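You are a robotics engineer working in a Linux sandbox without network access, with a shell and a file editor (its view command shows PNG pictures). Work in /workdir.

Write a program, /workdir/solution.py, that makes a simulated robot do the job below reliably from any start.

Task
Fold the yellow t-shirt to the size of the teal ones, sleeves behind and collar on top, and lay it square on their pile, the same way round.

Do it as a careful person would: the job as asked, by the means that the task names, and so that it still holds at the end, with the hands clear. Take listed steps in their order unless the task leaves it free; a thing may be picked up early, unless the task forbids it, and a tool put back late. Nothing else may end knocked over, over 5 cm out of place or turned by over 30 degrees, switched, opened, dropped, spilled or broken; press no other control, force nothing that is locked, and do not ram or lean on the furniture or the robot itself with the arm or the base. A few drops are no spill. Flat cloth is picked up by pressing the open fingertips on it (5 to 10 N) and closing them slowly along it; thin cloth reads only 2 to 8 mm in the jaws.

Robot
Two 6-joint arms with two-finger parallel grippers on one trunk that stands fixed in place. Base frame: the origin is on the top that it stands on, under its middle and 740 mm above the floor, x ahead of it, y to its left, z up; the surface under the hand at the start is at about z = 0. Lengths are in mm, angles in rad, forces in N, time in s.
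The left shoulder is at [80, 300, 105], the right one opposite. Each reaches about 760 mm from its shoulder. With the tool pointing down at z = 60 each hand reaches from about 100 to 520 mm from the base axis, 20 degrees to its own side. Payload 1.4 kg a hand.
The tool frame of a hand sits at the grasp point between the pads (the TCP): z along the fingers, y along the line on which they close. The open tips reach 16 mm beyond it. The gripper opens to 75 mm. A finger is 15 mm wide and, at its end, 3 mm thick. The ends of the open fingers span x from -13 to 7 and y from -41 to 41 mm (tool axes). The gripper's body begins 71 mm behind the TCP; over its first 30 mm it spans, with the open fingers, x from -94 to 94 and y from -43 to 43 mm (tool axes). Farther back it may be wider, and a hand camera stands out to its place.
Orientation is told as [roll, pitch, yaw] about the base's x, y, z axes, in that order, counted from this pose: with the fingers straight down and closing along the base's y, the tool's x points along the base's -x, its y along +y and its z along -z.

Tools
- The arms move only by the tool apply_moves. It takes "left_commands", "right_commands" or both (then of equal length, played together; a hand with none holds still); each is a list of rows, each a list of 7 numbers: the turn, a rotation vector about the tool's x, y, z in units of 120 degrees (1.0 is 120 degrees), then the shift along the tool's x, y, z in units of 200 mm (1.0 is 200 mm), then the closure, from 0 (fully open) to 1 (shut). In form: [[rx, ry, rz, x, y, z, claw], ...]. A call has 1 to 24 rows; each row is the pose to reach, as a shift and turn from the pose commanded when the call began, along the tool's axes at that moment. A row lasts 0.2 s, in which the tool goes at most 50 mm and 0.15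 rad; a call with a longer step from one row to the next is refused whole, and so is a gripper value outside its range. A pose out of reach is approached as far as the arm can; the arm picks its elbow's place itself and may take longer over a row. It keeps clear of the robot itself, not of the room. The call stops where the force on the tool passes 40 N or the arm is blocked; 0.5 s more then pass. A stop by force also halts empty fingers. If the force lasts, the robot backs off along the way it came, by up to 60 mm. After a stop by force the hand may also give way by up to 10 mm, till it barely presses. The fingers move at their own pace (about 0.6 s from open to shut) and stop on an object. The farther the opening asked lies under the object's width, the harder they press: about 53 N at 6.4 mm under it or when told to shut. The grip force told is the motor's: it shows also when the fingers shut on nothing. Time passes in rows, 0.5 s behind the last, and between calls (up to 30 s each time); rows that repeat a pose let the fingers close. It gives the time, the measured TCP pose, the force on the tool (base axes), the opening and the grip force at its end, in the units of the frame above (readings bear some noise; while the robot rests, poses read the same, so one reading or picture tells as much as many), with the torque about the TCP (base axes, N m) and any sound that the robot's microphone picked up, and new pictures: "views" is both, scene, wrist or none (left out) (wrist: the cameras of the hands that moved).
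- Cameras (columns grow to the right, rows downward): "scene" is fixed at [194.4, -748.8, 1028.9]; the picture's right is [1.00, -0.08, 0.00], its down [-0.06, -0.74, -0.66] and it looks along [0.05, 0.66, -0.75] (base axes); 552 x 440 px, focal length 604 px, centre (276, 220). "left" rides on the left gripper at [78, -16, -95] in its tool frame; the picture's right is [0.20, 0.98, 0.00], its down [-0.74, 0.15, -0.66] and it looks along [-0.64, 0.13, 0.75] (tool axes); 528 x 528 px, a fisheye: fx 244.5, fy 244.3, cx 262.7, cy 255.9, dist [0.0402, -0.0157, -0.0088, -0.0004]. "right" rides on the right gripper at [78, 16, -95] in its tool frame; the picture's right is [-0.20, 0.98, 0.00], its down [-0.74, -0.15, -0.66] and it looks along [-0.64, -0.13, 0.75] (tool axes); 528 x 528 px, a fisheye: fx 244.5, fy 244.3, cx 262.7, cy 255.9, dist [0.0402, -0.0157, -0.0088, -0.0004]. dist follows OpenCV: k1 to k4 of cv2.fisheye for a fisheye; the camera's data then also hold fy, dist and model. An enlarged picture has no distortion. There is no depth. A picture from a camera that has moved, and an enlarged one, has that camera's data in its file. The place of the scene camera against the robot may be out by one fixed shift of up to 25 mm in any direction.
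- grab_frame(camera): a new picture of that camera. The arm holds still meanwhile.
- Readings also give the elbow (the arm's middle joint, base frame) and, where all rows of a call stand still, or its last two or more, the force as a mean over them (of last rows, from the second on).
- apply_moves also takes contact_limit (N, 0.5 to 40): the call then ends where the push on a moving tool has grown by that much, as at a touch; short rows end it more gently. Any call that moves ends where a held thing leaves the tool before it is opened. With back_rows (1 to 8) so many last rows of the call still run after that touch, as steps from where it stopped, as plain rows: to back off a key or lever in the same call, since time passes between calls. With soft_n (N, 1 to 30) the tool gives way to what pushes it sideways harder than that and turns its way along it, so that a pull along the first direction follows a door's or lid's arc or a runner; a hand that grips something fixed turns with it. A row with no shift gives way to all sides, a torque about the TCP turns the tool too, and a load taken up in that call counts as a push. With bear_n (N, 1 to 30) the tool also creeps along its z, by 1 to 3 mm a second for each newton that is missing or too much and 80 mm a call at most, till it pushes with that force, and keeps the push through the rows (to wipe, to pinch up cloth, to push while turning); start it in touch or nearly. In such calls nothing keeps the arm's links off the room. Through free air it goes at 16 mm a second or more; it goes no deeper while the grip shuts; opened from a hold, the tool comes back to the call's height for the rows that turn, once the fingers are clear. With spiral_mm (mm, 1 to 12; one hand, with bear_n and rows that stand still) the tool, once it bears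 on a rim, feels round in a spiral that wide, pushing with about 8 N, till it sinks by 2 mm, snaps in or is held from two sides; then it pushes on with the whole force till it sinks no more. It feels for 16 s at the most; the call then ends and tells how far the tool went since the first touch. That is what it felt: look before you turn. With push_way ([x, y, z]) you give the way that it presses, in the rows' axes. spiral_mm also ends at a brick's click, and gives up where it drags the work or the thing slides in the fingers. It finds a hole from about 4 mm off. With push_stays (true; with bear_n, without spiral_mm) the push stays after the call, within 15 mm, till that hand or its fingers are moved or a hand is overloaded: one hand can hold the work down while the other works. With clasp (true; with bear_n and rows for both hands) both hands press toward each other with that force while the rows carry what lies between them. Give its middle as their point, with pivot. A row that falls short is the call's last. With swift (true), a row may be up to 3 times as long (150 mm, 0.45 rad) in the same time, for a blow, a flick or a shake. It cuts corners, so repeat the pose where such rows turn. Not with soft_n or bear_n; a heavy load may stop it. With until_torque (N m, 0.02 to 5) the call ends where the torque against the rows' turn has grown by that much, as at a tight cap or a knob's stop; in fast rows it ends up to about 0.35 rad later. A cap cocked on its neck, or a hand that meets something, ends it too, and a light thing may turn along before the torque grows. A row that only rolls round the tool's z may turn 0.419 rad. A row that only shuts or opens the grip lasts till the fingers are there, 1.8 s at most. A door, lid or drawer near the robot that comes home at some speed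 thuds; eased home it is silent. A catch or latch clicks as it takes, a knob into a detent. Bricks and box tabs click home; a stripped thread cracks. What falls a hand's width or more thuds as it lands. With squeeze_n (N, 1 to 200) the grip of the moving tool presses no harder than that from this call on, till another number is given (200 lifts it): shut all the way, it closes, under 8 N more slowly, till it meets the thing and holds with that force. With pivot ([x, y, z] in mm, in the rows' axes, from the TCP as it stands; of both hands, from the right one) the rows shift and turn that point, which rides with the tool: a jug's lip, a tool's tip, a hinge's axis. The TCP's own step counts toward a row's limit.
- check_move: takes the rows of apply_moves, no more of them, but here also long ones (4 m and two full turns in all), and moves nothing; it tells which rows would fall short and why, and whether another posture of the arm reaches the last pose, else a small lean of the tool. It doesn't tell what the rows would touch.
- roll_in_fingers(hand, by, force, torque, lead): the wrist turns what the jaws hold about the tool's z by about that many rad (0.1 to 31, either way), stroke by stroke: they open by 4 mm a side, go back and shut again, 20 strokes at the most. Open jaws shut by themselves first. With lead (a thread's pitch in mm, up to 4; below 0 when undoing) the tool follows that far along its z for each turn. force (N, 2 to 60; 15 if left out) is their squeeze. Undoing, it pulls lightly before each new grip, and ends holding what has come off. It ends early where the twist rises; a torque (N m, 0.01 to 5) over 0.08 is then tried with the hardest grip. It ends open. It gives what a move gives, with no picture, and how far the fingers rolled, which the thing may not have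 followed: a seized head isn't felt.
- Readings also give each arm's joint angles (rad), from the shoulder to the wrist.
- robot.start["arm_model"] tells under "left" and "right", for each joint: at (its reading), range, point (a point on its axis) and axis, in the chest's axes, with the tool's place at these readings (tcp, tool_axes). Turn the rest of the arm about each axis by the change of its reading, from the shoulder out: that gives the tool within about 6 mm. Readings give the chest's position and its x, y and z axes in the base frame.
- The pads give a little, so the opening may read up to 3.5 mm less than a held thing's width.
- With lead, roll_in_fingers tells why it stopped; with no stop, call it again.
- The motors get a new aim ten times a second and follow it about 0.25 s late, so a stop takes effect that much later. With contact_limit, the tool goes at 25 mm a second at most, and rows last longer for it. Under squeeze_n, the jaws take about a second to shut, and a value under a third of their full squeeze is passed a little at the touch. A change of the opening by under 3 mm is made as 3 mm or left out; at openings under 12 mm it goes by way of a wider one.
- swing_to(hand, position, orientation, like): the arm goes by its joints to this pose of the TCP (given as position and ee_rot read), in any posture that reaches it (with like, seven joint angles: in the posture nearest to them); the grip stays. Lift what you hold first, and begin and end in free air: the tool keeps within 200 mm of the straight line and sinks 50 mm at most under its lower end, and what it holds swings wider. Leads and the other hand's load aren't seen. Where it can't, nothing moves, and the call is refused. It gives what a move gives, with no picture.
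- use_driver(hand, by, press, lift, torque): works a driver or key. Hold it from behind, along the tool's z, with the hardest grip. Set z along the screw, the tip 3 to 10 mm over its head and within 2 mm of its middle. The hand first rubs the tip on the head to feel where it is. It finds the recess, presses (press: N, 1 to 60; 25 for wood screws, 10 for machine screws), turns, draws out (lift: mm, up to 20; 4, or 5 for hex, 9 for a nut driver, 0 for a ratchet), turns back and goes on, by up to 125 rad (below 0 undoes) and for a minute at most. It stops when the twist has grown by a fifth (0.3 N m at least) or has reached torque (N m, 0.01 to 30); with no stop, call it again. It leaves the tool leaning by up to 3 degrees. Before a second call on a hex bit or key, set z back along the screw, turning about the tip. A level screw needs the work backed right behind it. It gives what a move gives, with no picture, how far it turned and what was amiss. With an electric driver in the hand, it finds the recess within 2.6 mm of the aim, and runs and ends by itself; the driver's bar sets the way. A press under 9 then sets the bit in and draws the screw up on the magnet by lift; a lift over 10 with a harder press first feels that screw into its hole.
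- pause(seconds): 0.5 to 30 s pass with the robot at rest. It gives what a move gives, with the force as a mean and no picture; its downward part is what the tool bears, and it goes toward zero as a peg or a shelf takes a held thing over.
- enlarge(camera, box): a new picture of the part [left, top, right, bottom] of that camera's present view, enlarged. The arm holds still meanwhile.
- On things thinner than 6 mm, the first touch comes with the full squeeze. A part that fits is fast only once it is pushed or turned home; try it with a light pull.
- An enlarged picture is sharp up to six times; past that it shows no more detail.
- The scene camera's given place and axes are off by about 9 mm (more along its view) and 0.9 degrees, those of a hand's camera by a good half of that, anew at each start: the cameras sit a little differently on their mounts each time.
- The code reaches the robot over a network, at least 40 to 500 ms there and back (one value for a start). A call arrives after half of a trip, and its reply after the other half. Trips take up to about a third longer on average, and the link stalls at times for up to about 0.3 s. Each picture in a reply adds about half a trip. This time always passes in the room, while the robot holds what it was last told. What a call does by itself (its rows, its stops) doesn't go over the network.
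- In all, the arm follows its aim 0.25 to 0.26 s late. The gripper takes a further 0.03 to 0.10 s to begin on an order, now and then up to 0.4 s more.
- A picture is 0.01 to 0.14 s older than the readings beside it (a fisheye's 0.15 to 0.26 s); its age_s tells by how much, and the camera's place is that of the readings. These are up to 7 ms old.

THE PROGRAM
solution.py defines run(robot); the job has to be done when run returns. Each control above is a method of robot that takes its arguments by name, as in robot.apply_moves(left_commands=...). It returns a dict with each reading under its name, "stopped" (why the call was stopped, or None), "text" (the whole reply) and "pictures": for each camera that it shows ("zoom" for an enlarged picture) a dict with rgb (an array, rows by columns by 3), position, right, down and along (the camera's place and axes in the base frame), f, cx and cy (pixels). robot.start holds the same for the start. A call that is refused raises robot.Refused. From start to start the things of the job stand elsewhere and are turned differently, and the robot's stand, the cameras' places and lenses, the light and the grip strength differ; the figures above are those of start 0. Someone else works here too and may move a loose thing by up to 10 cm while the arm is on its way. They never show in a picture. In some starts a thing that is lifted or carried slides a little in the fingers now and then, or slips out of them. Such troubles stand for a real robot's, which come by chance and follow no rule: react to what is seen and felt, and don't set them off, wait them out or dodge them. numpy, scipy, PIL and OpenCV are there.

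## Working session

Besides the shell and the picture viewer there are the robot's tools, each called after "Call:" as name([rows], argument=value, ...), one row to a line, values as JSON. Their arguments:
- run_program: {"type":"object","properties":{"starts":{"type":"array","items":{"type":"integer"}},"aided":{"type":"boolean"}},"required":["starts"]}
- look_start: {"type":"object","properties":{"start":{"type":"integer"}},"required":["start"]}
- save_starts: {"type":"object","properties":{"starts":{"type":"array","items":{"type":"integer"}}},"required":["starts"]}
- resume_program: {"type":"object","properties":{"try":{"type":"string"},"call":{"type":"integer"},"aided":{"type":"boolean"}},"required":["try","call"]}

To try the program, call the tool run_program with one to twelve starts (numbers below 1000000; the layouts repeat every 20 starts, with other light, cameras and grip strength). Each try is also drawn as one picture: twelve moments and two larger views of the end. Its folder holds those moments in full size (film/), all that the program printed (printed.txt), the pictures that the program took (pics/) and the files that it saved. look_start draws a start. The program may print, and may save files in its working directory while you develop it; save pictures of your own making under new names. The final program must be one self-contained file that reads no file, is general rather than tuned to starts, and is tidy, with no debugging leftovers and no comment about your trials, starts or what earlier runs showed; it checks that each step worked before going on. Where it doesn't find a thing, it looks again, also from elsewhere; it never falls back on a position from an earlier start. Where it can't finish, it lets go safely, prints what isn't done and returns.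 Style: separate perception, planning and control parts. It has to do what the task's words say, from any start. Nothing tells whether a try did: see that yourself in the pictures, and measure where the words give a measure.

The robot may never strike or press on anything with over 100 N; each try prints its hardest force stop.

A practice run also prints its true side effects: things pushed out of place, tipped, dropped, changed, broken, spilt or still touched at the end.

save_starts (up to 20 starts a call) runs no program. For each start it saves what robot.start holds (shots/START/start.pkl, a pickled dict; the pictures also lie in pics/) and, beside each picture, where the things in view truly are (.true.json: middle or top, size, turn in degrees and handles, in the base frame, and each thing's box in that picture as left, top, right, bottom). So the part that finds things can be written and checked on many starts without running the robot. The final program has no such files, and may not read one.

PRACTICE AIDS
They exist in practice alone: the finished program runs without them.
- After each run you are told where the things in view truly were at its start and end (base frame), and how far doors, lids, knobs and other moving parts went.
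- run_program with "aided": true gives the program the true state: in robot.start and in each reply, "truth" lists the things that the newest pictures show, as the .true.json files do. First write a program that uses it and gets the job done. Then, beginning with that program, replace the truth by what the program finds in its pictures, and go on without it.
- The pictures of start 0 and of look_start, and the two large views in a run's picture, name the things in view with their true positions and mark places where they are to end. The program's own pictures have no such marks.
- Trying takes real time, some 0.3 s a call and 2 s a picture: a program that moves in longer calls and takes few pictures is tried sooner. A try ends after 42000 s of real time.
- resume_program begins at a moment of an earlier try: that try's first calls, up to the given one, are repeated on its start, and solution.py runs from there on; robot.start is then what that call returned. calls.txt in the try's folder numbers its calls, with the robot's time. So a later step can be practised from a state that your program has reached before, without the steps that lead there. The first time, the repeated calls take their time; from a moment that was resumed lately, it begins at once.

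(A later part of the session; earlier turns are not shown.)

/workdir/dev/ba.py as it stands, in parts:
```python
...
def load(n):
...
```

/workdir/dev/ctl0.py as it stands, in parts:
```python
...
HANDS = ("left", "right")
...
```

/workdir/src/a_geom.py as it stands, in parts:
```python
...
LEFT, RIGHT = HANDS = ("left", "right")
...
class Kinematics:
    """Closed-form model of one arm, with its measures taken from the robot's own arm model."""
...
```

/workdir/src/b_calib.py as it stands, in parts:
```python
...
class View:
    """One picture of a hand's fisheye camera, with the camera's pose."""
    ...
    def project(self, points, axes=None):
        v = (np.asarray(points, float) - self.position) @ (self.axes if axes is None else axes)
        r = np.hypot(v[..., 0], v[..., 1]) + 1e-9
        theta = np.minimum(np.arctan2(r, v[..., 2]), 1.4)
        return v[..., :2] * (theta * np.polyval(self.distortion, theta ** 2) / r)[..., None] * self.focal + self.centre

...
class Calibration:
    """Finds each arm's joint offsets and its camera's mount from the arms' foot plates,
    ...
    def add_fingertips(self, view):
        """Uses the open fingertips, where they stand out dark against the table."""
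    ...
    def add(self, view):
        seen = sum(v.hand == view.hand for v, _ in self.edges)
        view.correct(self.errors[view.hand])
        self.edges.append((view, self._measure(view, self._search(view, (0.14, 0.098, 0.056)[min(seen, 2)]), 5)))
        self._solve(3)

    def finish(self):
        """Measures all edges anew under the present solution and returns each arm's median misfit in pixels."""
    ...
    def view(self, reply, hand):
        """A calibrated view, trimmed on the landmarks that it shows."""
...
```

```bash
cd /workdir; cat src/b_calib.py; cat dev/ctl0.py; cat dev/fake.py
```

```text
# --------------------------------------------------------------------------------------
# Perception: cameras and their calibration
# --------------------------------------------------------------------------------------

SHUT_HAND_OUTLINE = [[(265, 222), (175, 345), (112, 378), (115, 450), (160, 480), (160, 528), (325, 528),
                      (330, 480), (405, 450), (405, 410), (355, 400), (345, 345)]]
OPEN_HAND_OUTLINE = [[(188, 208), (40, 335), (100, 420), (165, 415), (195, 212)],
                     [(335, 232), (310, 400), (410, 430), (450, 390), (435, 340)],
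                     [(95, 390), (450, 385), (410, 470), (325, 490), (325, 528), (160, 528), (110, 460)]]


class View:
    """One picture of a hand's fisheye camera, with the camera's pose."""

    def __init__(self, reply, hand, kinematics):
        picture = reply["pictures"][hand]
        self.hand, self.kinematics = hand, kinematics
        self.rgb = np.ascontiguousarray(picture["rgb"])
        self.grey = cv2.GaussianBlur(self.rgb.astype(np.float32).mean(2), (0, 0), 0.7)
        self.focal = np.array([picture["f"], picture["fy"]])
        self.centre = np.array([picture["cx"], picture["cy"]])
        self.distortion = np.r_[np.asarray(picture["dist"])[::-1], 1.0]
        self.opening = reply[hand + "_gripper_width"]
        self.hidden = self._hidden()
        self.position = np.array(picture["position"], float)
        self.axes = Rotation.from_matrix(np.array([picture[k] for k in ("right", "down", "along")]).T).as_matrix()
        self.q = np.array(reply[hand + "_joint angles"])[JOINTS]
        tcp, tool = kinematics.forward(self.q)
        self.mount = tool.T @ (self.position - tcp), tool.T @ self.axes

    def _hidden(self):
        """Pixels behind the camera's own hand or outside the lens's circle."""
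        rows, cols = self.grey.shape
        mask = np.zeros((rows, cols), np.uint8)
        for outline in SHUT_HAND_OUTLINE if self.opening < 10 else OPEN_HAND_OUTLINE:
            cv2.fillPoly(mask, [np.array(outline)], 1)
        mask = cv2.dilate(mask if self.hand == LEFT else mask[:, ::-1].copy(), np.ones((29, 29)))
        v, u = np.mgrid[:rows, :cols]
        mask[np.hypot(u - self.centre[0], v - self.centre[1]) > 1.08 * self.focal[0]] = 1
        mask[:3] = mask[-3:] = mask[:, :3] = mask[:, -3:] = 1
        return mask

    def correct(self, errors):
        """Sets the camera's pose from the arm's errors: joint offsets, then the mount's shift and turn."""
        self.tcp, self.tool = self.kinematics.forward(self.q + errors[:6])
        self.position = self.tcp + self.tool @ (self.mount[0] + errors[6:9])
        self.axes = self.tool @ self.mount[1] @ turned(errors[9:12])

    def project(self, points, axes=None):
        v = (np.asarray(points, float) - self.position) @ (self.axes if axes is None else axes)
        r = np.hypot(v[..., 0], v[..., 1]) + 1e-9
        theta = np.minimum(np.arctan2(r, v[..., 2]), 1.4)
        return v[..., :2] * (theta * np.polyval(self.distortion, theta ** 2) / r)[..., None] * self.focal + self.centre

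    def rays(self, pixels):
        m = (np.asarray(pixels, float) - self.centre) / self.focal
        bent = theta = np.linalg.norm(m, axis=-1, keepdims=True) + 1e-9
        for _ in range(5):
            theta = bent / np.polyval(self.distortion, theta ** 2)
        return np.concatenate([m * np.sin(theta) / bent, np.cos(theta)], -1) @ self.axes.T

    def on_plane(self, pixels, z):
        rays = self.rays(pixels)
        return self.position + rays * ((z - self.position[2]) / rays[..., 2:])


def sample(image, pixels, order=1):
    return map_coordinates(image, [pixels[..., 1], pixels[..., 0]], order=order, mode="nearest")


class Calibration:
    """Finds each arm's joint offsets and its camera's mount from the arms' foot plates,
    the straightness of the table's front edge and the hand's own fingertips."""

    SPREAD = np.array([0.02, 0.02, 0.02, 0.04, 0.04, 0.04, 4.0, 4.0, 4.0, 0.008, 0.008, 0.008])
    PLATE = (35.0, 100.0)  # half the depth and half the width of a foot plate
    TIP_CORNER = (3.7, 2.6, 16.0)  # a fingertip's visible corner: tool x, y beyond the jaw's face, z

    def __init__(self, kinematics):
        self.kinematics = kinematics
        self.errors = {hand: np.zeros(12) for hand in HANDS}
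        self.table_edge = None  # x at y = 0, and slant
        self.edges, self.tips = [], []
        deep, wide = self.PLATE
        marks = []
        for arm, s in itertools.product(kinematics.values(), (1, -1)):
            x, y = arm.base
            marks += [(x + deep, y + s * k, 1, 0) for k in np.linspace(46, wide - 12, 6)]
            marks += [(x - deep, y + s * k, -1, 0) for k in np.linspace(62, wide - 12, 3)]
            marks += [(x + k, y + s * wide, 0, s) for k in np.linspace(11 - deep, deep - 11, 7)]
        self.plate_marks = np.array(marks)

    def _marks(self, edge):
        """Points on the landmarks' edges, the way to their brighter side, and which are the plates'."""
        y = np.arange(-660.0, 661.0, 40.0)
        marks = np.vstack([self.plate_marks, np.c_[edge[0] + edge[1] * y, y, -np.ones_like(y), 0 * y]])
        zero = np.zeros(len(marks))
        return np.c_[marks[:, :2], zero], np.c_[marks[:, 2:], zero], np.arange(len(marks)) < len(self.plate_marks)

    @staticmethod
    def _normals(view, points, bright, axes):
        pixels = view.project(points, axes)
        normals = unit(across(view.project(points + np.cross(bright, UP), axes) - pixels))
        towards = np.sum(normals * (view.project(points + bright, axes) - pixels), -1, keepdims=True)
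        return pixels, normals * np.sign(towards)

    def _search(self, view, span):
        """The camera's axes, turned by up to span, under which the landmarks best meet the picture's edges."""
        blurred = cv2.GaussianBlur(view.grey, (0, 0), 2.0)
        slope = np.dstack([cv2.Sobel(blurred, cv2.CV_32F, 1, 0), cv2.Sobel(blurred, cv2.CV_32F, 0, 1)])
        slope[view.hidden > 0] = 0

        def scores(edge, plates, candidates):
            points, bright, is_plate = self._marks(edge)
            points, bright = points[is_plate == plates], bright[is_plate == plates]
            normals = self._normals(view, points, bright, view.axes)[1]
            pixels = np.clip(view.project(points, candidates).round().astype(int), 0, len(slope) - 1)
            return np.clip((slope[pixels[..., 1], pixels[..., 0]] * normals).sum(-1), -20, 70).sum(-1)

        steps = np.arange(-span, span + 1e-6, 0.014)
        candidates = turned(np.array(list(itertools.product(steps, repeat=3)))) @ view.axes
        known = self.table_edge is not None
        edges = [self.table_edge] if known else [np.array([x, 0.0]) for x in np.arange(350.0, 760.0, 6.0)]
        on_plates = scores(edges[0], True, candidates)
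        best = np.argsort(-on_plates)[:len(candidates) if known else 300]
        total = np.array([on_plates[best] + scores(edge, False, candidates[best]) for edge in edges])
        i, j = np.unravel_index(total.argmax(), total.shape)
        self.table_edge = edges[i]
        return candidates[best[j]]

    def _measure(self, view, axes, span):
        """For each landmark in sight: its index, the pixel of the edge found near it and that edge's normal."""
        points, bright, _ = self._marks(self.table_edge)
        pixels, normals = self._normals(view, points, bright, axes)
        steps = np.arange(-span - 1.0, span + 1.01, 0.5)
        lines = pixels[:, None] + steps[:, None] * normals[:, None]
        profile = sample(view.grey, lines)
        rise = profile[:, 4:] - profile[:, :-4]
        peak, row = rise.argmax(1), np.arange(len(points))
        inner = np.clip(peak, 1, rise.shape[1] - 2)
        a, b, c = (rise[row, inner + k] for k in (-1, 0, 1))
        shift = steps[2:-2][inner] + 0.25 * (a - c) / np.minimum(a - 2 * b + c, -1e-6)
        good = (peak == inner) & (b > 14) & ~sample(view.hidden, lines, 0).any(1)
        good &= np.linalg.norm(points - view.position, axis=1) < 950
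        return row[good], (pixels + shift[:, None] * normals)[good], normals[good]

    def _tip_corners(self, view):
        x, beyond, z = self.TIP_CORNER
        return view.tcp + np.array([[x, s * (view.opening / 2 + beyond), z] for s in (1, -1)]) @ view.tool.T

    def add_fingertips(self, view):
        """Uses the open fingertips, where they stand out dark against the table."""
        view.correct(self.errors[view.hand])
        brightness = cv2.GaussianBlur(view.rgb.max(2).astype(np.float32), (0, 0), 0.7)
        for k, pixel in enumerate(view.project(self._tip_corners(view))):
            u, v = pixel.astype(int) - 24
            window = brightness[v:v + 68, u:u + 49]
            dark, light = np.percentile(window, [2, 60])
            labels = cv2.connectedComponents((window < (dark + light) / 2).astype(np.uint8))[1]
            rows, cols = np.nonzero((labels == np.bincount(labels[-1], labels[-1] > 0).argmax()) & (labels > 0))
            if light - dark > 40 and len(rows) and rows.min() > 1:
                self.tips.append((view, k, np.array([u + cols[rows <= rows.min() + 2].mean(), v + rows.min()])))

    def add(self, view):
        seen = sum(v.hand == view.hand for v, _ in self.edges)
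        view.correct(self.errors[view.hand])
        self.edges.append((view, self._measure(view, self._search(view, (0.14, 0.098, 0.056)[min(seen, 2)]), 5)))
        self._solve(3)

    def finish(self):
        """Measures all edges anew under the present solution and returns each arm's median misfit in pixels."""
        for span in (4, 3):
            self.edges = [(view, self._measure(view, view.axes, span)) for view, _ in self.edges]
            self._solve(3)
        points = self._marks(self.table_edge)[0]
        misfit = {}
        for hand in HANDS:
            self.kinematics[hand].offset = self.errors[hand][:6]
            gaps = np.concatenate([self._gaps(v, points, found) for v, found in self.edges if v.hand == hand])
            misfit[hand] = np.median(np.abs(gaps)) if len(gaps) > 100 else math.inf
        return misfit

    @staticmethod
    def _gaps(view, points, found, axes=None):
        index, pixels, normals = found
        return np.sum((view.project(points[index], axes) - pixels) * normals, 1)

    def _solve(self, rounds):
        scale = np.r_[self.SPREAD, self.SPREAD, 100.0, 0.004]
        prior = np.r_[np.zeros(24), self.table_edge[0], 0.0]

        def residuals(x):
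            values = prior + x * scale
            self.errors, self.table_edge = {LEFT: values[:12], RIGHT: values[12:24]}, values[24:]
            points = self._marks(self.table_edge)[0]
            for view in {v for v, *_ in self.edges + self.tips}:
                view.correct(self.errors[view.hand])
            gaps = [self._gaps(view, points, found) for view, found in self.edges]
            gaps += [2 * (view.project(self._tip_corners(view)[k]) - pixel) for view, k, pixel in self.tips]
            gaps = np.concatenate(gaps)
            return np.r_[x, 0.6 * gaps / (1 + gaps ** 2) ** 0.25]

        start = (np.r_[self.errors[LEFT], self.errors[RIGHT], self.table_edge] - prior) / scale
        residuals(least_squares(residuals, start, diff_step=None, max_nfev=rounds + 1).x)

    def view(self, reply, hand):
        """A calibrated view, trimmed on the landmarks that it shows."""
        view = View(reply, hand, self.kinematics[hand])
        view.correct(self.errors[hand])
        points, found = self._marks(self.table_edge)[0], self._measure(view, view.axes, 4)

        def residuals(x):
            gaps = self._gaps(view, points, found, turned(x * 0.004) @ view.axes)
            return np.r_[x, gaps / (1 + gaps ** 2) ** 0.25]

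        view.axes = turned(least_squares(residuals, np.zeros(3), max_nfev=5).x * 0.004) @ view.axes
        return view


import time
HANDS = ("left", "right")
T0 = time.time()

def ori(yaw=0.0, lean=0.0, toward=0.0):
    """Tool turned by yaw about the vertical, then leaning so that the fingers point toward an azimuth."""
    return rot([-math.sin(toward), math.cos(toward), 0], -lean) @ rot([0, 0, 1], yaw) @ DOWN

class Arms:
    def __init__(self, robot, cmd=None, claw=None):
        self.robot = robot
        self.last = robot.start
        self.kin = {h: Kinematics(MODEL[h], np.array([0, 0, 105.0])) for h in HANDS}
        self.cmd = cmd or {h: self.pose(h) for h in HANDS}
        self.claw = claw or {h: 0.0 for h in HANDS}
        self.truth = robot.start.get("truth")
    def pose(self, h):
        return np.array(self.last[h + "_position"]), from_rpy(self.last[h + "_ee_rot"])
    def call(self, name, **k):
        t = time.time()
        r = getattr(self.robot, name)(**k)
        if "left_position" in r:
            self.last = r
        if r.get("truth"): self.truth = r["truth"]
        extra = [l for l in r["text"].split("\n") if not l.startswith(("left_", "right_", "chest", "time", "left joints", "right joints","truth"))]
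        s = f"[{name} t={r.get('time')} real {time.time()-t:.1f}] "
        if "left_position" in r:
            for h in HANDS:
                if name!="apply_moves" or h+"_commands" in k:
                    s += f"{h[0]} {r[h+'_position']} {r[h+'_ee_rot']} F{r[h+'_contact_force']} w{r[h+'_gripper_width']} g{r[h+'_grip_force']} "
        print(s, r.get("stopped") or "", " | ".join(extra)[:300])
        return r
    def swing(self, h, p, R):
        self.call("swing_to", hand=h, position=[float(v) for v in p], orientation=[float(v) for v in to_rpy(R)])
        self.cmd[h] = (np.array(p, float), R)
    def play(self, paths, views=None, **opt):
        n = max(len(v) for v in paths.values())
        paths = {h: v + [v[-1]] * (n - len(v)) for h, v in paths.items()}
        for i in range(0, n, 24):
            k = dict(opt)
            for h, v in paths.items():
                p0, R0 = self.cmd[h]
                k[h + "_commands"] = [[float(x) for x in np.r_[Rot.from_matrix(R0.T @ R).as_rotvec() / (2 * math.pi / 3), R0.T @ (p - p0) / 200, c]] for p, R, c in v[i:i + 24]]
            if views and i + 24 >= n: k["views"] = views
            r = self.call("apply_moves", **k)
            for h, v in paths.items():
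                p, R, c = v[i:i + 24][-1]
                self.cmd[h] = (np.array(p, float), R); self.claw[h] = c
            if r["stopped"] or "bear_n" in opt or "out of reach" in r["text"]:
                for h in paths: self.cmd[h] = self.pose(h)
                if r["stopped"]: break
        return r
    def line(self, a, b, n, c):
        rv = Rot.from_matrix(a[1].T @ b[1]).as_rotvec()
        return [(a[0] + (np.array(b[0]) - a[0]) * s, a[1] @ Rot.from_rotvec(rv * s).as_matrix(), c) for s in np.arange(1, n + 1) / n]
    def go(self, *ways, step=45.0, turn=0.14, claw=None, hold=0, **opt):
        """ways: dicts hand -> (p, R), passed in turn along straight lines."""
        hands = {h for w in ways for h in w}
        at = {h: self.cmd[h] for h in hands}; paths = {h: [] for h in hands}
        claw = claw or {}
        for w in ways:
            w = {h: (np.array(w[h][0], float), w[h][1]) if h in w else at[h] for h in hands}
            n = max(1, *[math.ceil(max(np.linalg.norm(w[h][0] - at[h][0]) / step, Rot.from_matrix(at[h][1].T @ w[h][1]).magnitude() / turn)) for h in hands])
            for h in hands: paths[h] += self.line(at[h], w[h], n, claw.get(h, self.claw[h]))
            at = w
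        for h in hands:
            paths[h] += [paths[h][-1]] * hold
            m = min(self.kin[h].inverse(p, R)[1] for p, R, c in paths[h])
            if m < 0: print("  !! unreachable", h, round(m, 3))
        return self.play(paths, **opt)
    def grip(self, claws, n=4, **opt):
        return self.play({h: [(*self.cmd[h], self.claw[h] + (c - self.claw[h]) * (i + 1) / n) for i in range(n)] for h, c in claws.items()}, **opt)
    def az(self, h, p):
        b = self.kin[h].base
        return math.atan2(p[1] - b[1], p[0] - b[0])
    def best(self, h, p, yaw=None, want=0.1):
        """The least leaning orientation that reaches p."""
        az = self.az(h, p)
        for lean in np.arange(0, 2.3, 0.03):
            R = ori(az if yaw is None else yaw, lean, az)
            if self.kin[h].inverse(p, R)[1] > want: return (np.array(p, float), R)
        print("  !! no pose", h, p)
        return (np.array(p, float), ori(az if yaw is None else yaw, 1.4, az))
    def shirt(self):
        t = self.truth
        t = t["things"] if isinstance(t, dict) else t
        for th in t or []:
            if th["name"].startswith("yellow"):
                print("   shirt", {k: th[k] for k in ("centre", "own_corners", "neck", "lies_open", "top_z")})
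                return th
    def goq(self, *ways, step=45.0, turn=0.14, claw=None, hold=0, **opt):
        """ways: dicts hand -> joint angles or pose, passed in turn along joint-space lines."""
        hands = {h for w in ways for h in w}
        at = {h: self.kin[h].inverse(*self.cmd[h])[0] for h in hands}; paths = {h: [] for h in hands}
        claw = claw or {}
        for w in ways:
            w = {h: (self.kin[h].inverse(*w[h])[0] if len(w[h]) == 2 else np.array(w[h], float)) if h in w else at[h] for h in hands}
            s = np.linspace(0, 1, 41); cost = np.zeros(40)
            for h in hands:
                P = [self.kin[h].forward(at[h] + (w[h] - at[h]) * u) for u in s]
                cost = np.maximum(cost, [max(np.linalg.norm(a[0] - b[0]) / step, Rot.from_matrix(a[1].T @ b[1]).magnitude() / turn) for a, b in zip(P, P[1:])])
            cum = np.r_[0, np.cumsum(cost + 1e-6)]; n = max(1, math.ceil(cum[-1]))
            for u in np.interp(np.arange(1, n + 1) / n * cum[-1], cum, s):
                for h in hands: paths[h].append((*self.kin[h].forward(at[h] + (w[h] - at[h]) * u), claw.get(h, self.claw[h])))
            at = w
        for h in hands: paths[h] += [paths[h][-1]] * hold
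        return self.play(paths, **opt)
# dry run: checks row limits, reach and the paths' clearance without the simulator
import sys,pickle,os,math,numpy as np
sys.path.insert(0,'/workdir'); import importlib
S=importlib.import_module('solution')
from scipy.spatial.transform import Rotation as Rot
class Fake:
    class Refused(Exception): pass
    def __init__(s,n):
        s.start=pickle.load(open(f'/workdir/shots/{n}/start.pkl','rb')); import json
        s.start['truth']=json.load(open(f'/workdir/shots/{n}/pics/000_scene.true.json'))['things']
        s.r=dict(s.start); s.t=0
        s.P={h:(np.array(s.r[h+'_position']),S.from_rpy(s.r[h+'_ee_rot'])) for h in('left','right')}
        s.K={h:S.Kinematics(s.start['arm_model'][h],np.array([0,0,105.])) for h in s.P}
    def rep(s):
        for h,(p,R) in s.P.items(): s.r[h+'_position']=p.round(1).tolist(); s.r[h+'_ee_rot']=S.to_rpy(R).round(3).tolist()
        s.r['time']=round(s.t,1); s.r['text']=''; return dict(s.r)
    def swing_to(s,hand,position,orientation,**k):
        s.P[hand]=(np.array(position),S.from_rpy(orientation)); s.t+=1; return s.rep()
    def apply_moves(s,left_commands=None,right_commands=None,swift=False,**k):
        C={'left':left_commands,'right':right_commands}; n=len(left_commands or right_commands); P0=dict(s.P); assert n<=24
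        dm=1e9; zm=1e9
        for i in range(n):
            for h,c in C.items():
                if not c: continue
                r=np.array(c[i]); p=P0[h][0]+P0[h][1]@r[3:6]*200; R=P0[h][1]@Rot.from_rotvec(r[:3]*2*math.pi/3).as_matrix()
                f=3 if swift else 1
                assert np.linalg.norm(p-s.P[h][0])<=50*f and Rot.from_matrix(R.T@s.P[h][1]).magnitude()<=.15*f,(h,i)
                s.P[h]=(p,R); zm=min(zm,p[2])
                if s.K[h].inverse(p,R)[1]<0: print('   UNREACH',h,i,p.round())
            pts={}
            for h in C:
                ch=s.K[h].chain(s.K[h].inverse(*s.P[h])[0]); p,R=s.P[h]
                pts[h]=np.vstack([np.linspace(a,b,6) for a,b in zip(ch[:3],ch[1:4])]+[np.linspace(ch[3],p-R[:,2]*70,4),[p+R@[78,0,-95]]])
            dm=min(dm,np.linalg.norm(pts['left'][:,None]-pts['right'][None],axis=2).min())
        print(f'   rows {n} arm-arm {dm:.0f} zmin {zm:.0f}')
        s.t+=0.2*n+0.8; return s.rep()
    def __getattr__(s,n): return lambda **k: s.rep()
n=int(sys.argv[1]) if len(sys.argv)>1 else 0
os.makedirs(f'/tmp/fake_start{n}',exist_ok=True); os.chdir(f'/tmp/fake_start{n}')
S.run(Fake(n))
```

View /workdir/start0/pics/000_scene.png

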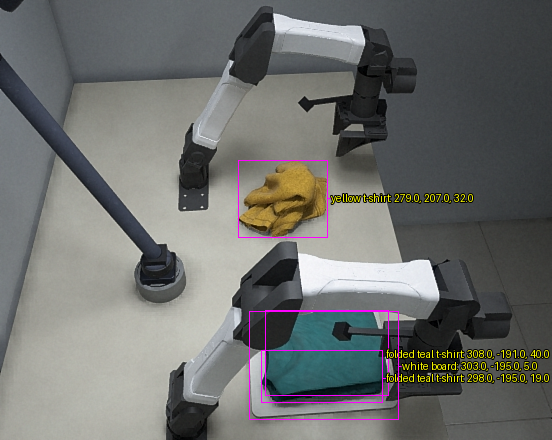

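```bash
cd /workdir; ls runs/004_start8 runs/004_start8/film runs/004_start8/pics; cat runs/004_start8/printed.txt | cut -c1-330; cat runs/004_start8/calls.txt | cut -c1-200; cat shots/8/pics/000_scene.true.json; cat dev/t_cal.py dev/e2.py dev/mont.py dev/cam0.py
```

```text
runs/004_start8:
calls.txt
film
film.png
pics
printed.txt
solution.py

runs/004_start8/film:
00_0s.png
01_5s.png
02_5s.png
03_12s.png
04_12s.png
05_23s.png
06_23s.png
07_24s.png
08_24s.png
09_29s.png
10_29s.png
11_29s.png

runs/004_start8/pics:
000_left.json
000_left.png
000_right.json
000_right.png
000_scene.json
000_scene.png
003_left.json
003_left.png
003_right.json
003_right.png
003_scene.json
003_scene.png
004_left.json
004_left.png
004_right.json
004_right.png
006_left.json
006_left.png
009_right.json
009_right.png
011_scene.json
011_scene.png
012_left.json
012_left.png
012_right.json
012_right.png
012_scene.json
012_scene.png
[{'name': 'yellow t-shirt', 'centre': [279.0, 207.0, 32.0], 'corners': [[379.0, 278.0, 4.0], [330.0, 308.0, 4.0], [162.0, 159.0, 8.0], [235.0, 108.0, 2.0]], 'top_z': 111.0, 'own_corners': [[275.0, 286.0, 1.0], [283.0, 214.0, 1.0], [181.0, 158.0, 1.0], [356.0, 262.0, 1.0]], 'lies_open': 0.2, 'neck': [257.0, 123.0, 5.0]}, {'name':
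[swing_to t=1.0 real 3.1] l [380.0, 290.6, 129.3] [-0.005, 0.005, -0.024] F[4.7, 0.4, 1.4] w75.0 g0.0 r [398.4, -296.1, 125.1] [0.009, 0.033, 0.0] F[-0.4, -0.5, -0.4] w75.0 g0.0   
[swing_to t=2.1 real 3.9] l [379.8, 290.7, 129.3] [-0.005, 0.007, -0.024] F[2.9, 1.0, 2.3] w75.0 g0.0 r [381.2, -249.1, 149.1] [0.005, -0.059, 0.154] F[-4.8, -0.7, -4.2] w75.0 g0.0   
[apply_moves t=5.1 real 15.3] l [359.6, 265.3, 108.9] [0.004, 0.003, 0.597] F[2.8, 0.7, 0.8] w53.0 g0.1 r [181.3, 142.4, 101.4] [0.092, -0.115, 0.593] F[-5.0, -14.1, -5.5] w53.0 g0.1   
[apply_moves t=6.8 real 17.2] l [345.2, 250.1, 42.1] [-0.002, -0.002, 0.597] F[1.9, -0.8, 0.3] w53.0 g0.1 r [191.2, 150.9, 42.1] [0.039, -0.047, 0.597] F[-4.6, -15.6, -3.7] w53.0 g0.2   
[apply_moves t=9.9 real 88.4] l [345.3, 249.4, 20.4] [-0.005, -0.004, 0.599] F[1.7, 1.2, 4.4] w52.3 g0.8   
[apply_moves t=12.3 real 78.2] l [344.2, 249.7, 19.8] [-0.005, -0.004, 0.602] F[-0.8, 1.0, 8.7] w5.6 g57.6   
[apply_moves t=14.8 real 79.5] r [192.1, 153.6, 25.0] [0.045, -0.056, 0.595] F[0.7, 3.5, 3.7] w53.0 g0.0   
[apply_moves t=22.5 real 212.2] r [192.2, 156.2, 21.8] [0.068, -0.064, 0.597] F[2.0, 1.7, 11.2] w3.0 g39.1   
[apply_moves t=24.4 real 74.6] l [380.4, 268.0, 137.1] [-0.033, -0.045, 0.604] F[-1.4, -0.3, -2.4] w5.6 g56.4 r [219.6, 103.0, 118.4] [0.082, -0.145, 0.595] F[0.3, 2.5, -1.7] w3.0 g38.9   
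   shirt {'centre': [295.0, 205.0, 60.0], 'own_corners': [[281.0, 288.0, 2.0], [273.0, 207.0, 1.0], [205.0, 118.0, 104.0], [395.0, 276.0, 126.0]], 'neck': [345.0, 149.0, 9.0], 'lies_open': 0.22, 'top_z': 143.0}
[apply_moves t=28.7 real 221.8] l [422.0, 277.4, 432.4] [-0.147, -1.14, 0.103] F[-0.2, -1.7, -2.9] w5.3 g57.4 r [379.1, -45.5, 423.7] [0.928, -0.854, -0.421] F[-1.1, -0.1, -2.5] w3.0 g38.9   
   shirt {'centre': [412.0, 143.0, 349.0], 'own_corners': [[451.0, 273.0, 171.0], [385.0, -6.0, 203.0], [373.0, -31.0, 434.0], [437.0, 276.0, 442.0]], 'neck': [417.0, 126.0, 308.0], 'lies_open': 0.15, 'top_z': 461.0}
1 1.0 s swing_to
2 2.1 s swing_to
3 5.1 s apply_moves
4 6.8 s apply_moves
5 9.9 s apply_moves
6 12.3 s apply_moves
7 14.8 s apply_moves
8 22.5 s apply_moves
9 24.4 s apply_moves
10 28.7 s apply_moves
{"time_s": 0.0, "things": [{"name": "yellow t-shirt", "centre": [279.0, 207.0, 32.0], "corners": [[379.0, 278.0, 4.0], [330.0, 308.0, 4.0], [162.0, 159.0, 8.0], [235.0, 108.0, 2.0]], "top_z": 111.0, "own_corners": [[275.0, 286.0, 1.0], [283.0, 214.0, 1.0], [181.0, 158.0, 1.0], [356.0, 262.0, 1.0]], "lies_open": 0.2, "neck": [257.0, 123.0, 5.0], "box": [283, 189, 391, 253]}, {"name": "folded teal t-shirt", "centre": [313.0, -188.0, 40.0], "size": [189.0, 229.0, 21.0], "yaw": 86.0, "tilt": 0, "foot_top_z": [30.0, 51.0], "box": [153, 297, 296, 388]}, {"name": "folded teal t-shirt", "centre": [303.0, -187.0, 19.0], "size": [189.0, 229.0, 21.0], "yaw": 84.0, "tilt": 0, "foot_top_z": [7.0, 31.0], "box": [150, 328, 291, 397]}, {"name": "white board", "centre": [308.0, -192.0, 5.0], "size": [220.0, 260.0, 9.0], "yaw": 85.0, "tilt": 0, "foot_top_z": [0.0, 9.0], "box": [131, 294, 310, 421]}]}import pickle,time,sys
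exec(open('../src/a_geom.py').read()+open('../src/b_calib.py').read())
np.set_printoptions(precision=2,suppress=True,linewidth=200)
for n in (0,1,8,10,16,19):
    S=pickle.load(open(f'../runs/005_start{n}/shots.pkl','rb')); st=pickle.load(open(f'../shots/{n}/start.pkl','rb'))
    K={h:Kinematics(st['arm_model'][h],np.array(st['chest position'])) for h in HANDS}
    t=time.time(); C=Calibration(K)
    for i,h in ((0,LEFT),(0,RIGHT),(6,LEFT),(6,RIGHT)): C.add_fingertips(View(S[i],h,K[h]))
    for i,h in ((1,LEFT),(1,RIGHT),(3,LEFT),(4,LEFT),(5,RIGHT),(5,LEFT),(3,RIGHT),(8,RIGHT),(10,LEFT),(10,RIGHT)): C.add(View(S[i],h,K[h]))
    print(n,C.finish(),C.table_edge,len(C.tips),[len(f[0]) for v,f in C.edges],round(time.time()-t,1))
    for h in HANDS: print('  ',np.degrees(C.errors[h][:6]),C.errors[h][6:9],np.degrees(C.errors[h][9:]))
def run(robot):
    import pickle
    print('begin',time.time())
    A=Arms(robot); L,R='left','right'; shots=[]
    def keep(r):
        shots.append({k:v for k,v in r.items() if k not in('arm_model',)})
    keep(robot.start)
    A.swing(L,*A.best(L,[390,300,200]))
    A.swing(R,*A.best(R,[390,-300,200]))
    L1=[0.45,-0.38,1.09,1.44,1.32,1.5]; L2=[-0.05,-0.07,0.68,1.44,1.18,1.97]; L3=[0.86,0.48,0.65,0.96,1.4,1.95]
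    R1=[0.87,0.21,0.65,1.2,1.46,1.93]; R2=[-0.09,0.01,0.65,1.39,1.1,1.94]
    PARK=[-0.6,-0.3,1.3,1.4,1.57,0]
    F=dict(step=110,turn=0.35,swift=True,hold=3)
    keep(A.goq({L:L2,R:R2},claw={L:1,R:1},views='both',**F))
    keep(A.call('enlarge',camera='left',box=[130,10,400,240]))
    keep(A.goq({L:L1,R:PARK},views='both',**F))
    keep(A.goq({L:L3},views='wrist',**F))
    keep(A.goq({L:PARK},{R:R1},views='both',**F))
    keep(A.goq({R:A.best(R,[300,-50,220])},{R:A.best(R,[170,20,60],yaw=0.2),L:A.best(L,[170,480,60],yaw=-0.5)},claw={L:0,R:0},views='both',**F))
    keep(A.goq({R:A.best(R,[170,0,60],yaw=1.6),L:A.best(L,[200,480,60],yaw=1.2)},views='both',**F))
    keep(A.goq({R:A.best(R,[300,-100,200]),L:A.best(L,[330,440,200])},{R:A.best(R,[330,-280,100],yaw=1.5),L:A.best(L,[400,40,170],yaw=-1.5)},{L:A.best(L,[400,20,70],yaw=-1.5)},views='both',**F))
    keep(A.goq({L:A.best(L,[380,20,140],yaw=-1.3)},{R:A.best(R,[250,-330,110],yaw=-1.0),L:A.best(L,[330,-100,110],yaw=-1.0)},views='both',**F))
    keep(A.goq({L:L2,R:R2},claw={L:1,R:1},views='both',**F))
    pickle.dump(shots,open('shots.pkl','wb'))
    print('end',time.time())
import sys
from PIL import Image, ImageDraw
out=sys.argv[1]; cols=int(sys.argv[2]); sc=float(sys.argv[3]); fs=sys.argv[4:]
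ims=[Image.open(f).convert('RGB') for f in fs]
ims=[i.resize((int(i.width*sc),int(i.height*sc)),Image.LANCZOS) for i in ims]
w=max(i.width for i in ims);h=max(i.height for i in ims)
M=Image.new('RGB',(w*cols,h*((len(ims)+cols-1)//cols)))
for k,i in enumerate(ims):
    ImageDraw.Draw(i).text((3,3),'/'.join(fs[k].split('/')[-3::2]),fill=(255,0,255))
    M.paste(i,((k%cols)*w,(k//cols)*h))
M.save(out)
import numpy as np, cv2
class View:
    def __init__(s, pic):
        s.rgb=pic['rgb']; s.C=np.array(pic['position'],float)
        R=np.array([pic['right'],pic['down'],pic['along']],float).T
        u,_,v=np.linalg.svd(R); s.R=u@v
        s.f=np.array([pic['f'],pic.get('fy',pic['f'])]); s.c=np.array([pic['cx'],pic['cy']])
        s.k=np.array(pic['dist']) if pic.get('model')=='fisheye' else None
    def project(s,X,C=None,R=None):
        v=(np.asarray(X,float)-(s.C if C is None else C))@(s.R if R is None else R)
        if s.k is None:
            return v[...,:2]/np.maximum(v[...,2:],1e-6)*s.f+s.c
        r=np.hypot(v[...,0],v[...,1])+1e-9; th=np.minimum(np.arctan2(r,v[...,2]),1.4); t=th*th
        td=th*(1+t*(s.k[0]+t*(s.k[1]+t*(s.k[2]+t*s.k[3]))))
        return v[...,:2]*(td/r)[...,None]*s.f+s.c
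    def local_rays(s,uv):
        m=(np.asarray(uv,float)-s.c)/s.f
        if s.k is None:
            v=np.concatenate([m,np.ones_like(m[...,:1])],-1); return v/np.linalg.norm(v,axis=-1,keepdims=True)
        td=np.hypot(m[...,0],m[...,1])+1e-9; th=td.copy()
        for _ in range(6):
            t=th*th; th=td/(1+t*(s.k[0]+t*(s.k[1]+t*(s.k[2]+t*s.k[3]))))
        return np.concatenate([m*(np.sin(th)/td)[...,None],np.cos(th)[...,None]],-1)
    def on_plane(s,uv,z=0.0):
        d=s.local_rays(uv)@s.R.T; return s.C+d*((z-s.C[2])/d[...,2])[...,None]
    def ortho(s,x0,x1,y0,y1,res=2.0,z=0.0):
        X,Y=np.meshgrid(np.arange(x1,x0,-res),np.arange(y1,y0,-res),indexing='ij')
        uv=s.project(np.dstack([X,Y,np.full_like(X,z)])).astype(np.float32)
        return cv2.remap(s.rgb,uv[...,0],uv[...,1],cv2.INTER_LINEAR)
```

View /workdir/runs/004_start8/film.png

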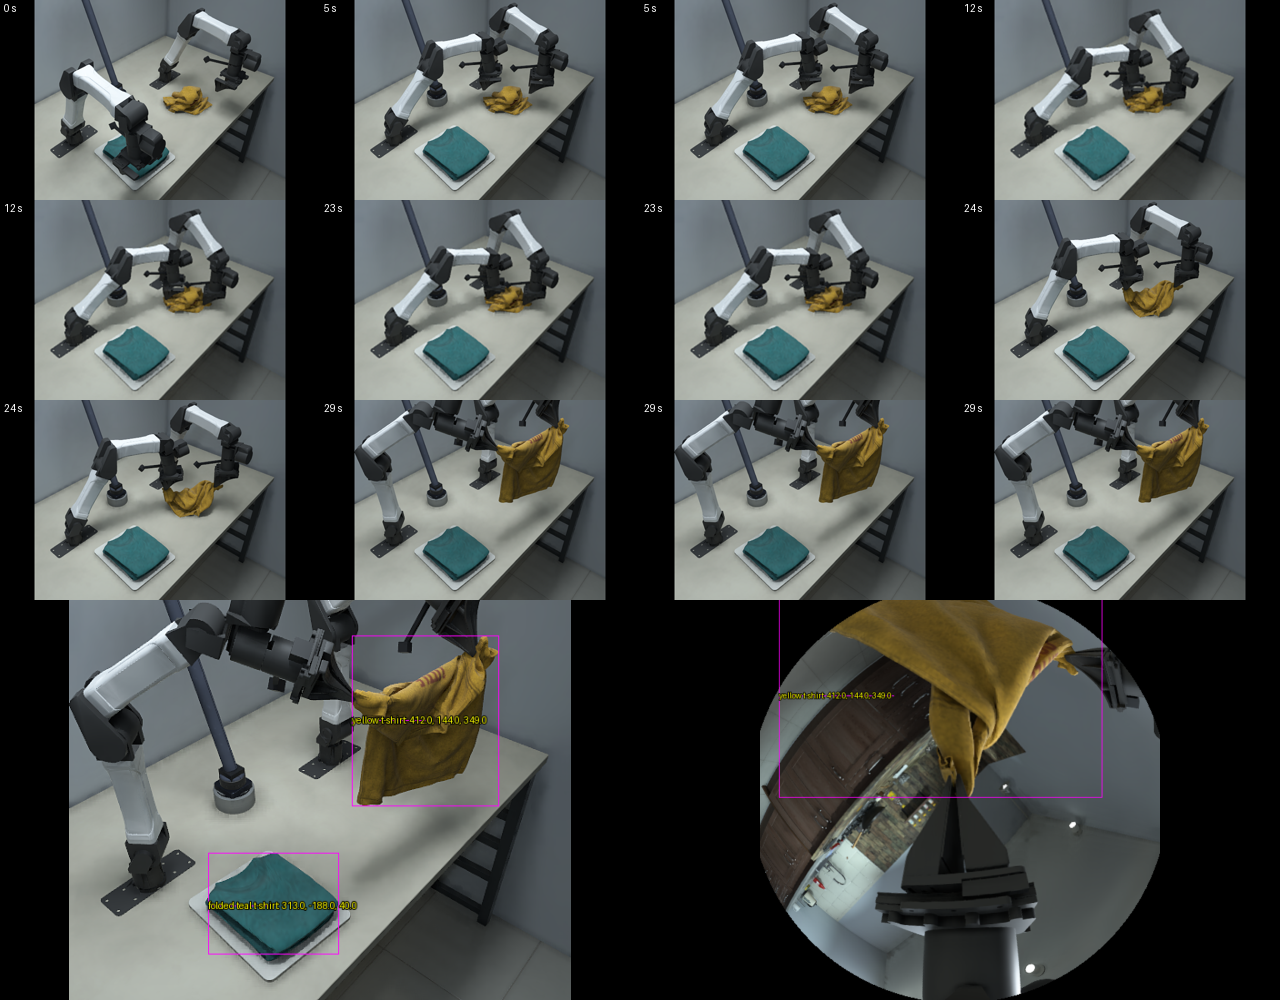

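```bash
cd /workdir/dev; cat > t_v.py <<'E'
import pickle,time,sys
exec(open('../src/a_geom.py').read()+open('../src/b_calib.py').read())
from PIL import Image
ims=[]
for n in (8,1):
    S=pickle.load(open(f'../runs/005_start{n}/shots.pkl','rb')); st=pickle.load(open(f'../shots/{n}/start.pkl','rb'))
    K={h:Kinematics(st['arm_model'][h],np.array(st['chest position'])) for h in HANDS}
    C=Calibration(K)
    for i,h in ((0,LEFT),(0,RIGHT),(6,LEFT),(6,RIGHT)): C.add_fingertips(View(S[i],h,K[h]))
    for i,h in ((1,LEFT),(1,RIGHT),(3,LEFT),(4,LEFT),(5,RIGHT),(5,LEFT),(3,RIGHT),(8,RIGHT),(10,LEFT),(10,RIGHT)): C.add(View(S[i],h,K[h]))
    C.finish()
    row=[]
    for i,h in((1,LEFT),(5,RIGHT)):
        v=C.view(S[i],h)
        X,Y=np.meshgrid(np.arange(560,0,-1.5),np.arange(620,-400,-1.5),indexing='ij')
        uv=v.project(np.dstack([X,Y,0*X])).astype(np.float32)
        row.append(cv2.remap(v.rgb,uv[...,0],uv[...,1],cv2.INTER_CUBIC))
    ims.append(np.hstack(row))
Image.fromarray(np.vstack(ims)).save('/tmp/v.png')
print({k:(type(v)) for k,v in S[2]['pictures']['zoom'].items()}, S[2]['pictures']['zoom']['rgb'].shape, S[2]['pictures']['zoom']['f'])
print(S[1]['text'])
E
python3 t_v.py
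```

```text
{'position': <class 'numpy.ndarray'>, 'right': <class 'numpy.ndarray'>, 'down': <class 'numpy.ndarray'>, 'along': <class 'numpy.ndarray'>, 'f': <class 'float'>, 'cx': <class 'float'>, 'cy': <class 'float'>, 'age_s': <class 'float'>, 'rgb': <class 'numpy.ndarray'>} (528, 528, 3) 123.1
time: 4.6
left_position: [354.4, 213.8, 520.2]
left_ee_rot: [-1.056, 0.527, 1.466]
left_contact_force: [0.1, 0.1, -2.4]
left_mean force: [-0.88, -0.78, -3.58]
left_moment: [0.0, -0.04, 0.07]
left_gripper_width: 0.0
left_grip_force: 38.8
left_joint angles: [-0.052, -0.073, 0.0, 0.691, 1.433, 1.18, 1.965]
left_elbow: [61.0, 300.0, 368.1]
right_position: [382.5, -215.6, 519.5]
right_ee_rot: [1.072, 0.536, -1.41]
right_contact_force: [-0.5, 0.4, -1.3]
right_mean force: [-0.71, 0.35, -3.15]
right_moment: [-0.02, -0.06, -0.01]
right_gripper_width: 0.0
right_grip_force: 42.8
right_joint angles: [-0.086, 0.012, 0.0, 0.648, 1.391, 1.103, 1.936]
right_elbow: [82.9, -301.9, 369.0]
left joints allow a turn about the tool's z of: [0.175, 0.0]
right joints allow a turn about the tool's z of: [0.0, -0.175]
chest position: [-0.0, 0.1, 104.9]
chest axes: [[1.0, 0.0, 0.0], [0.0, 1.0, 0.0], [0.0, 0.0, 1.0]]
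```

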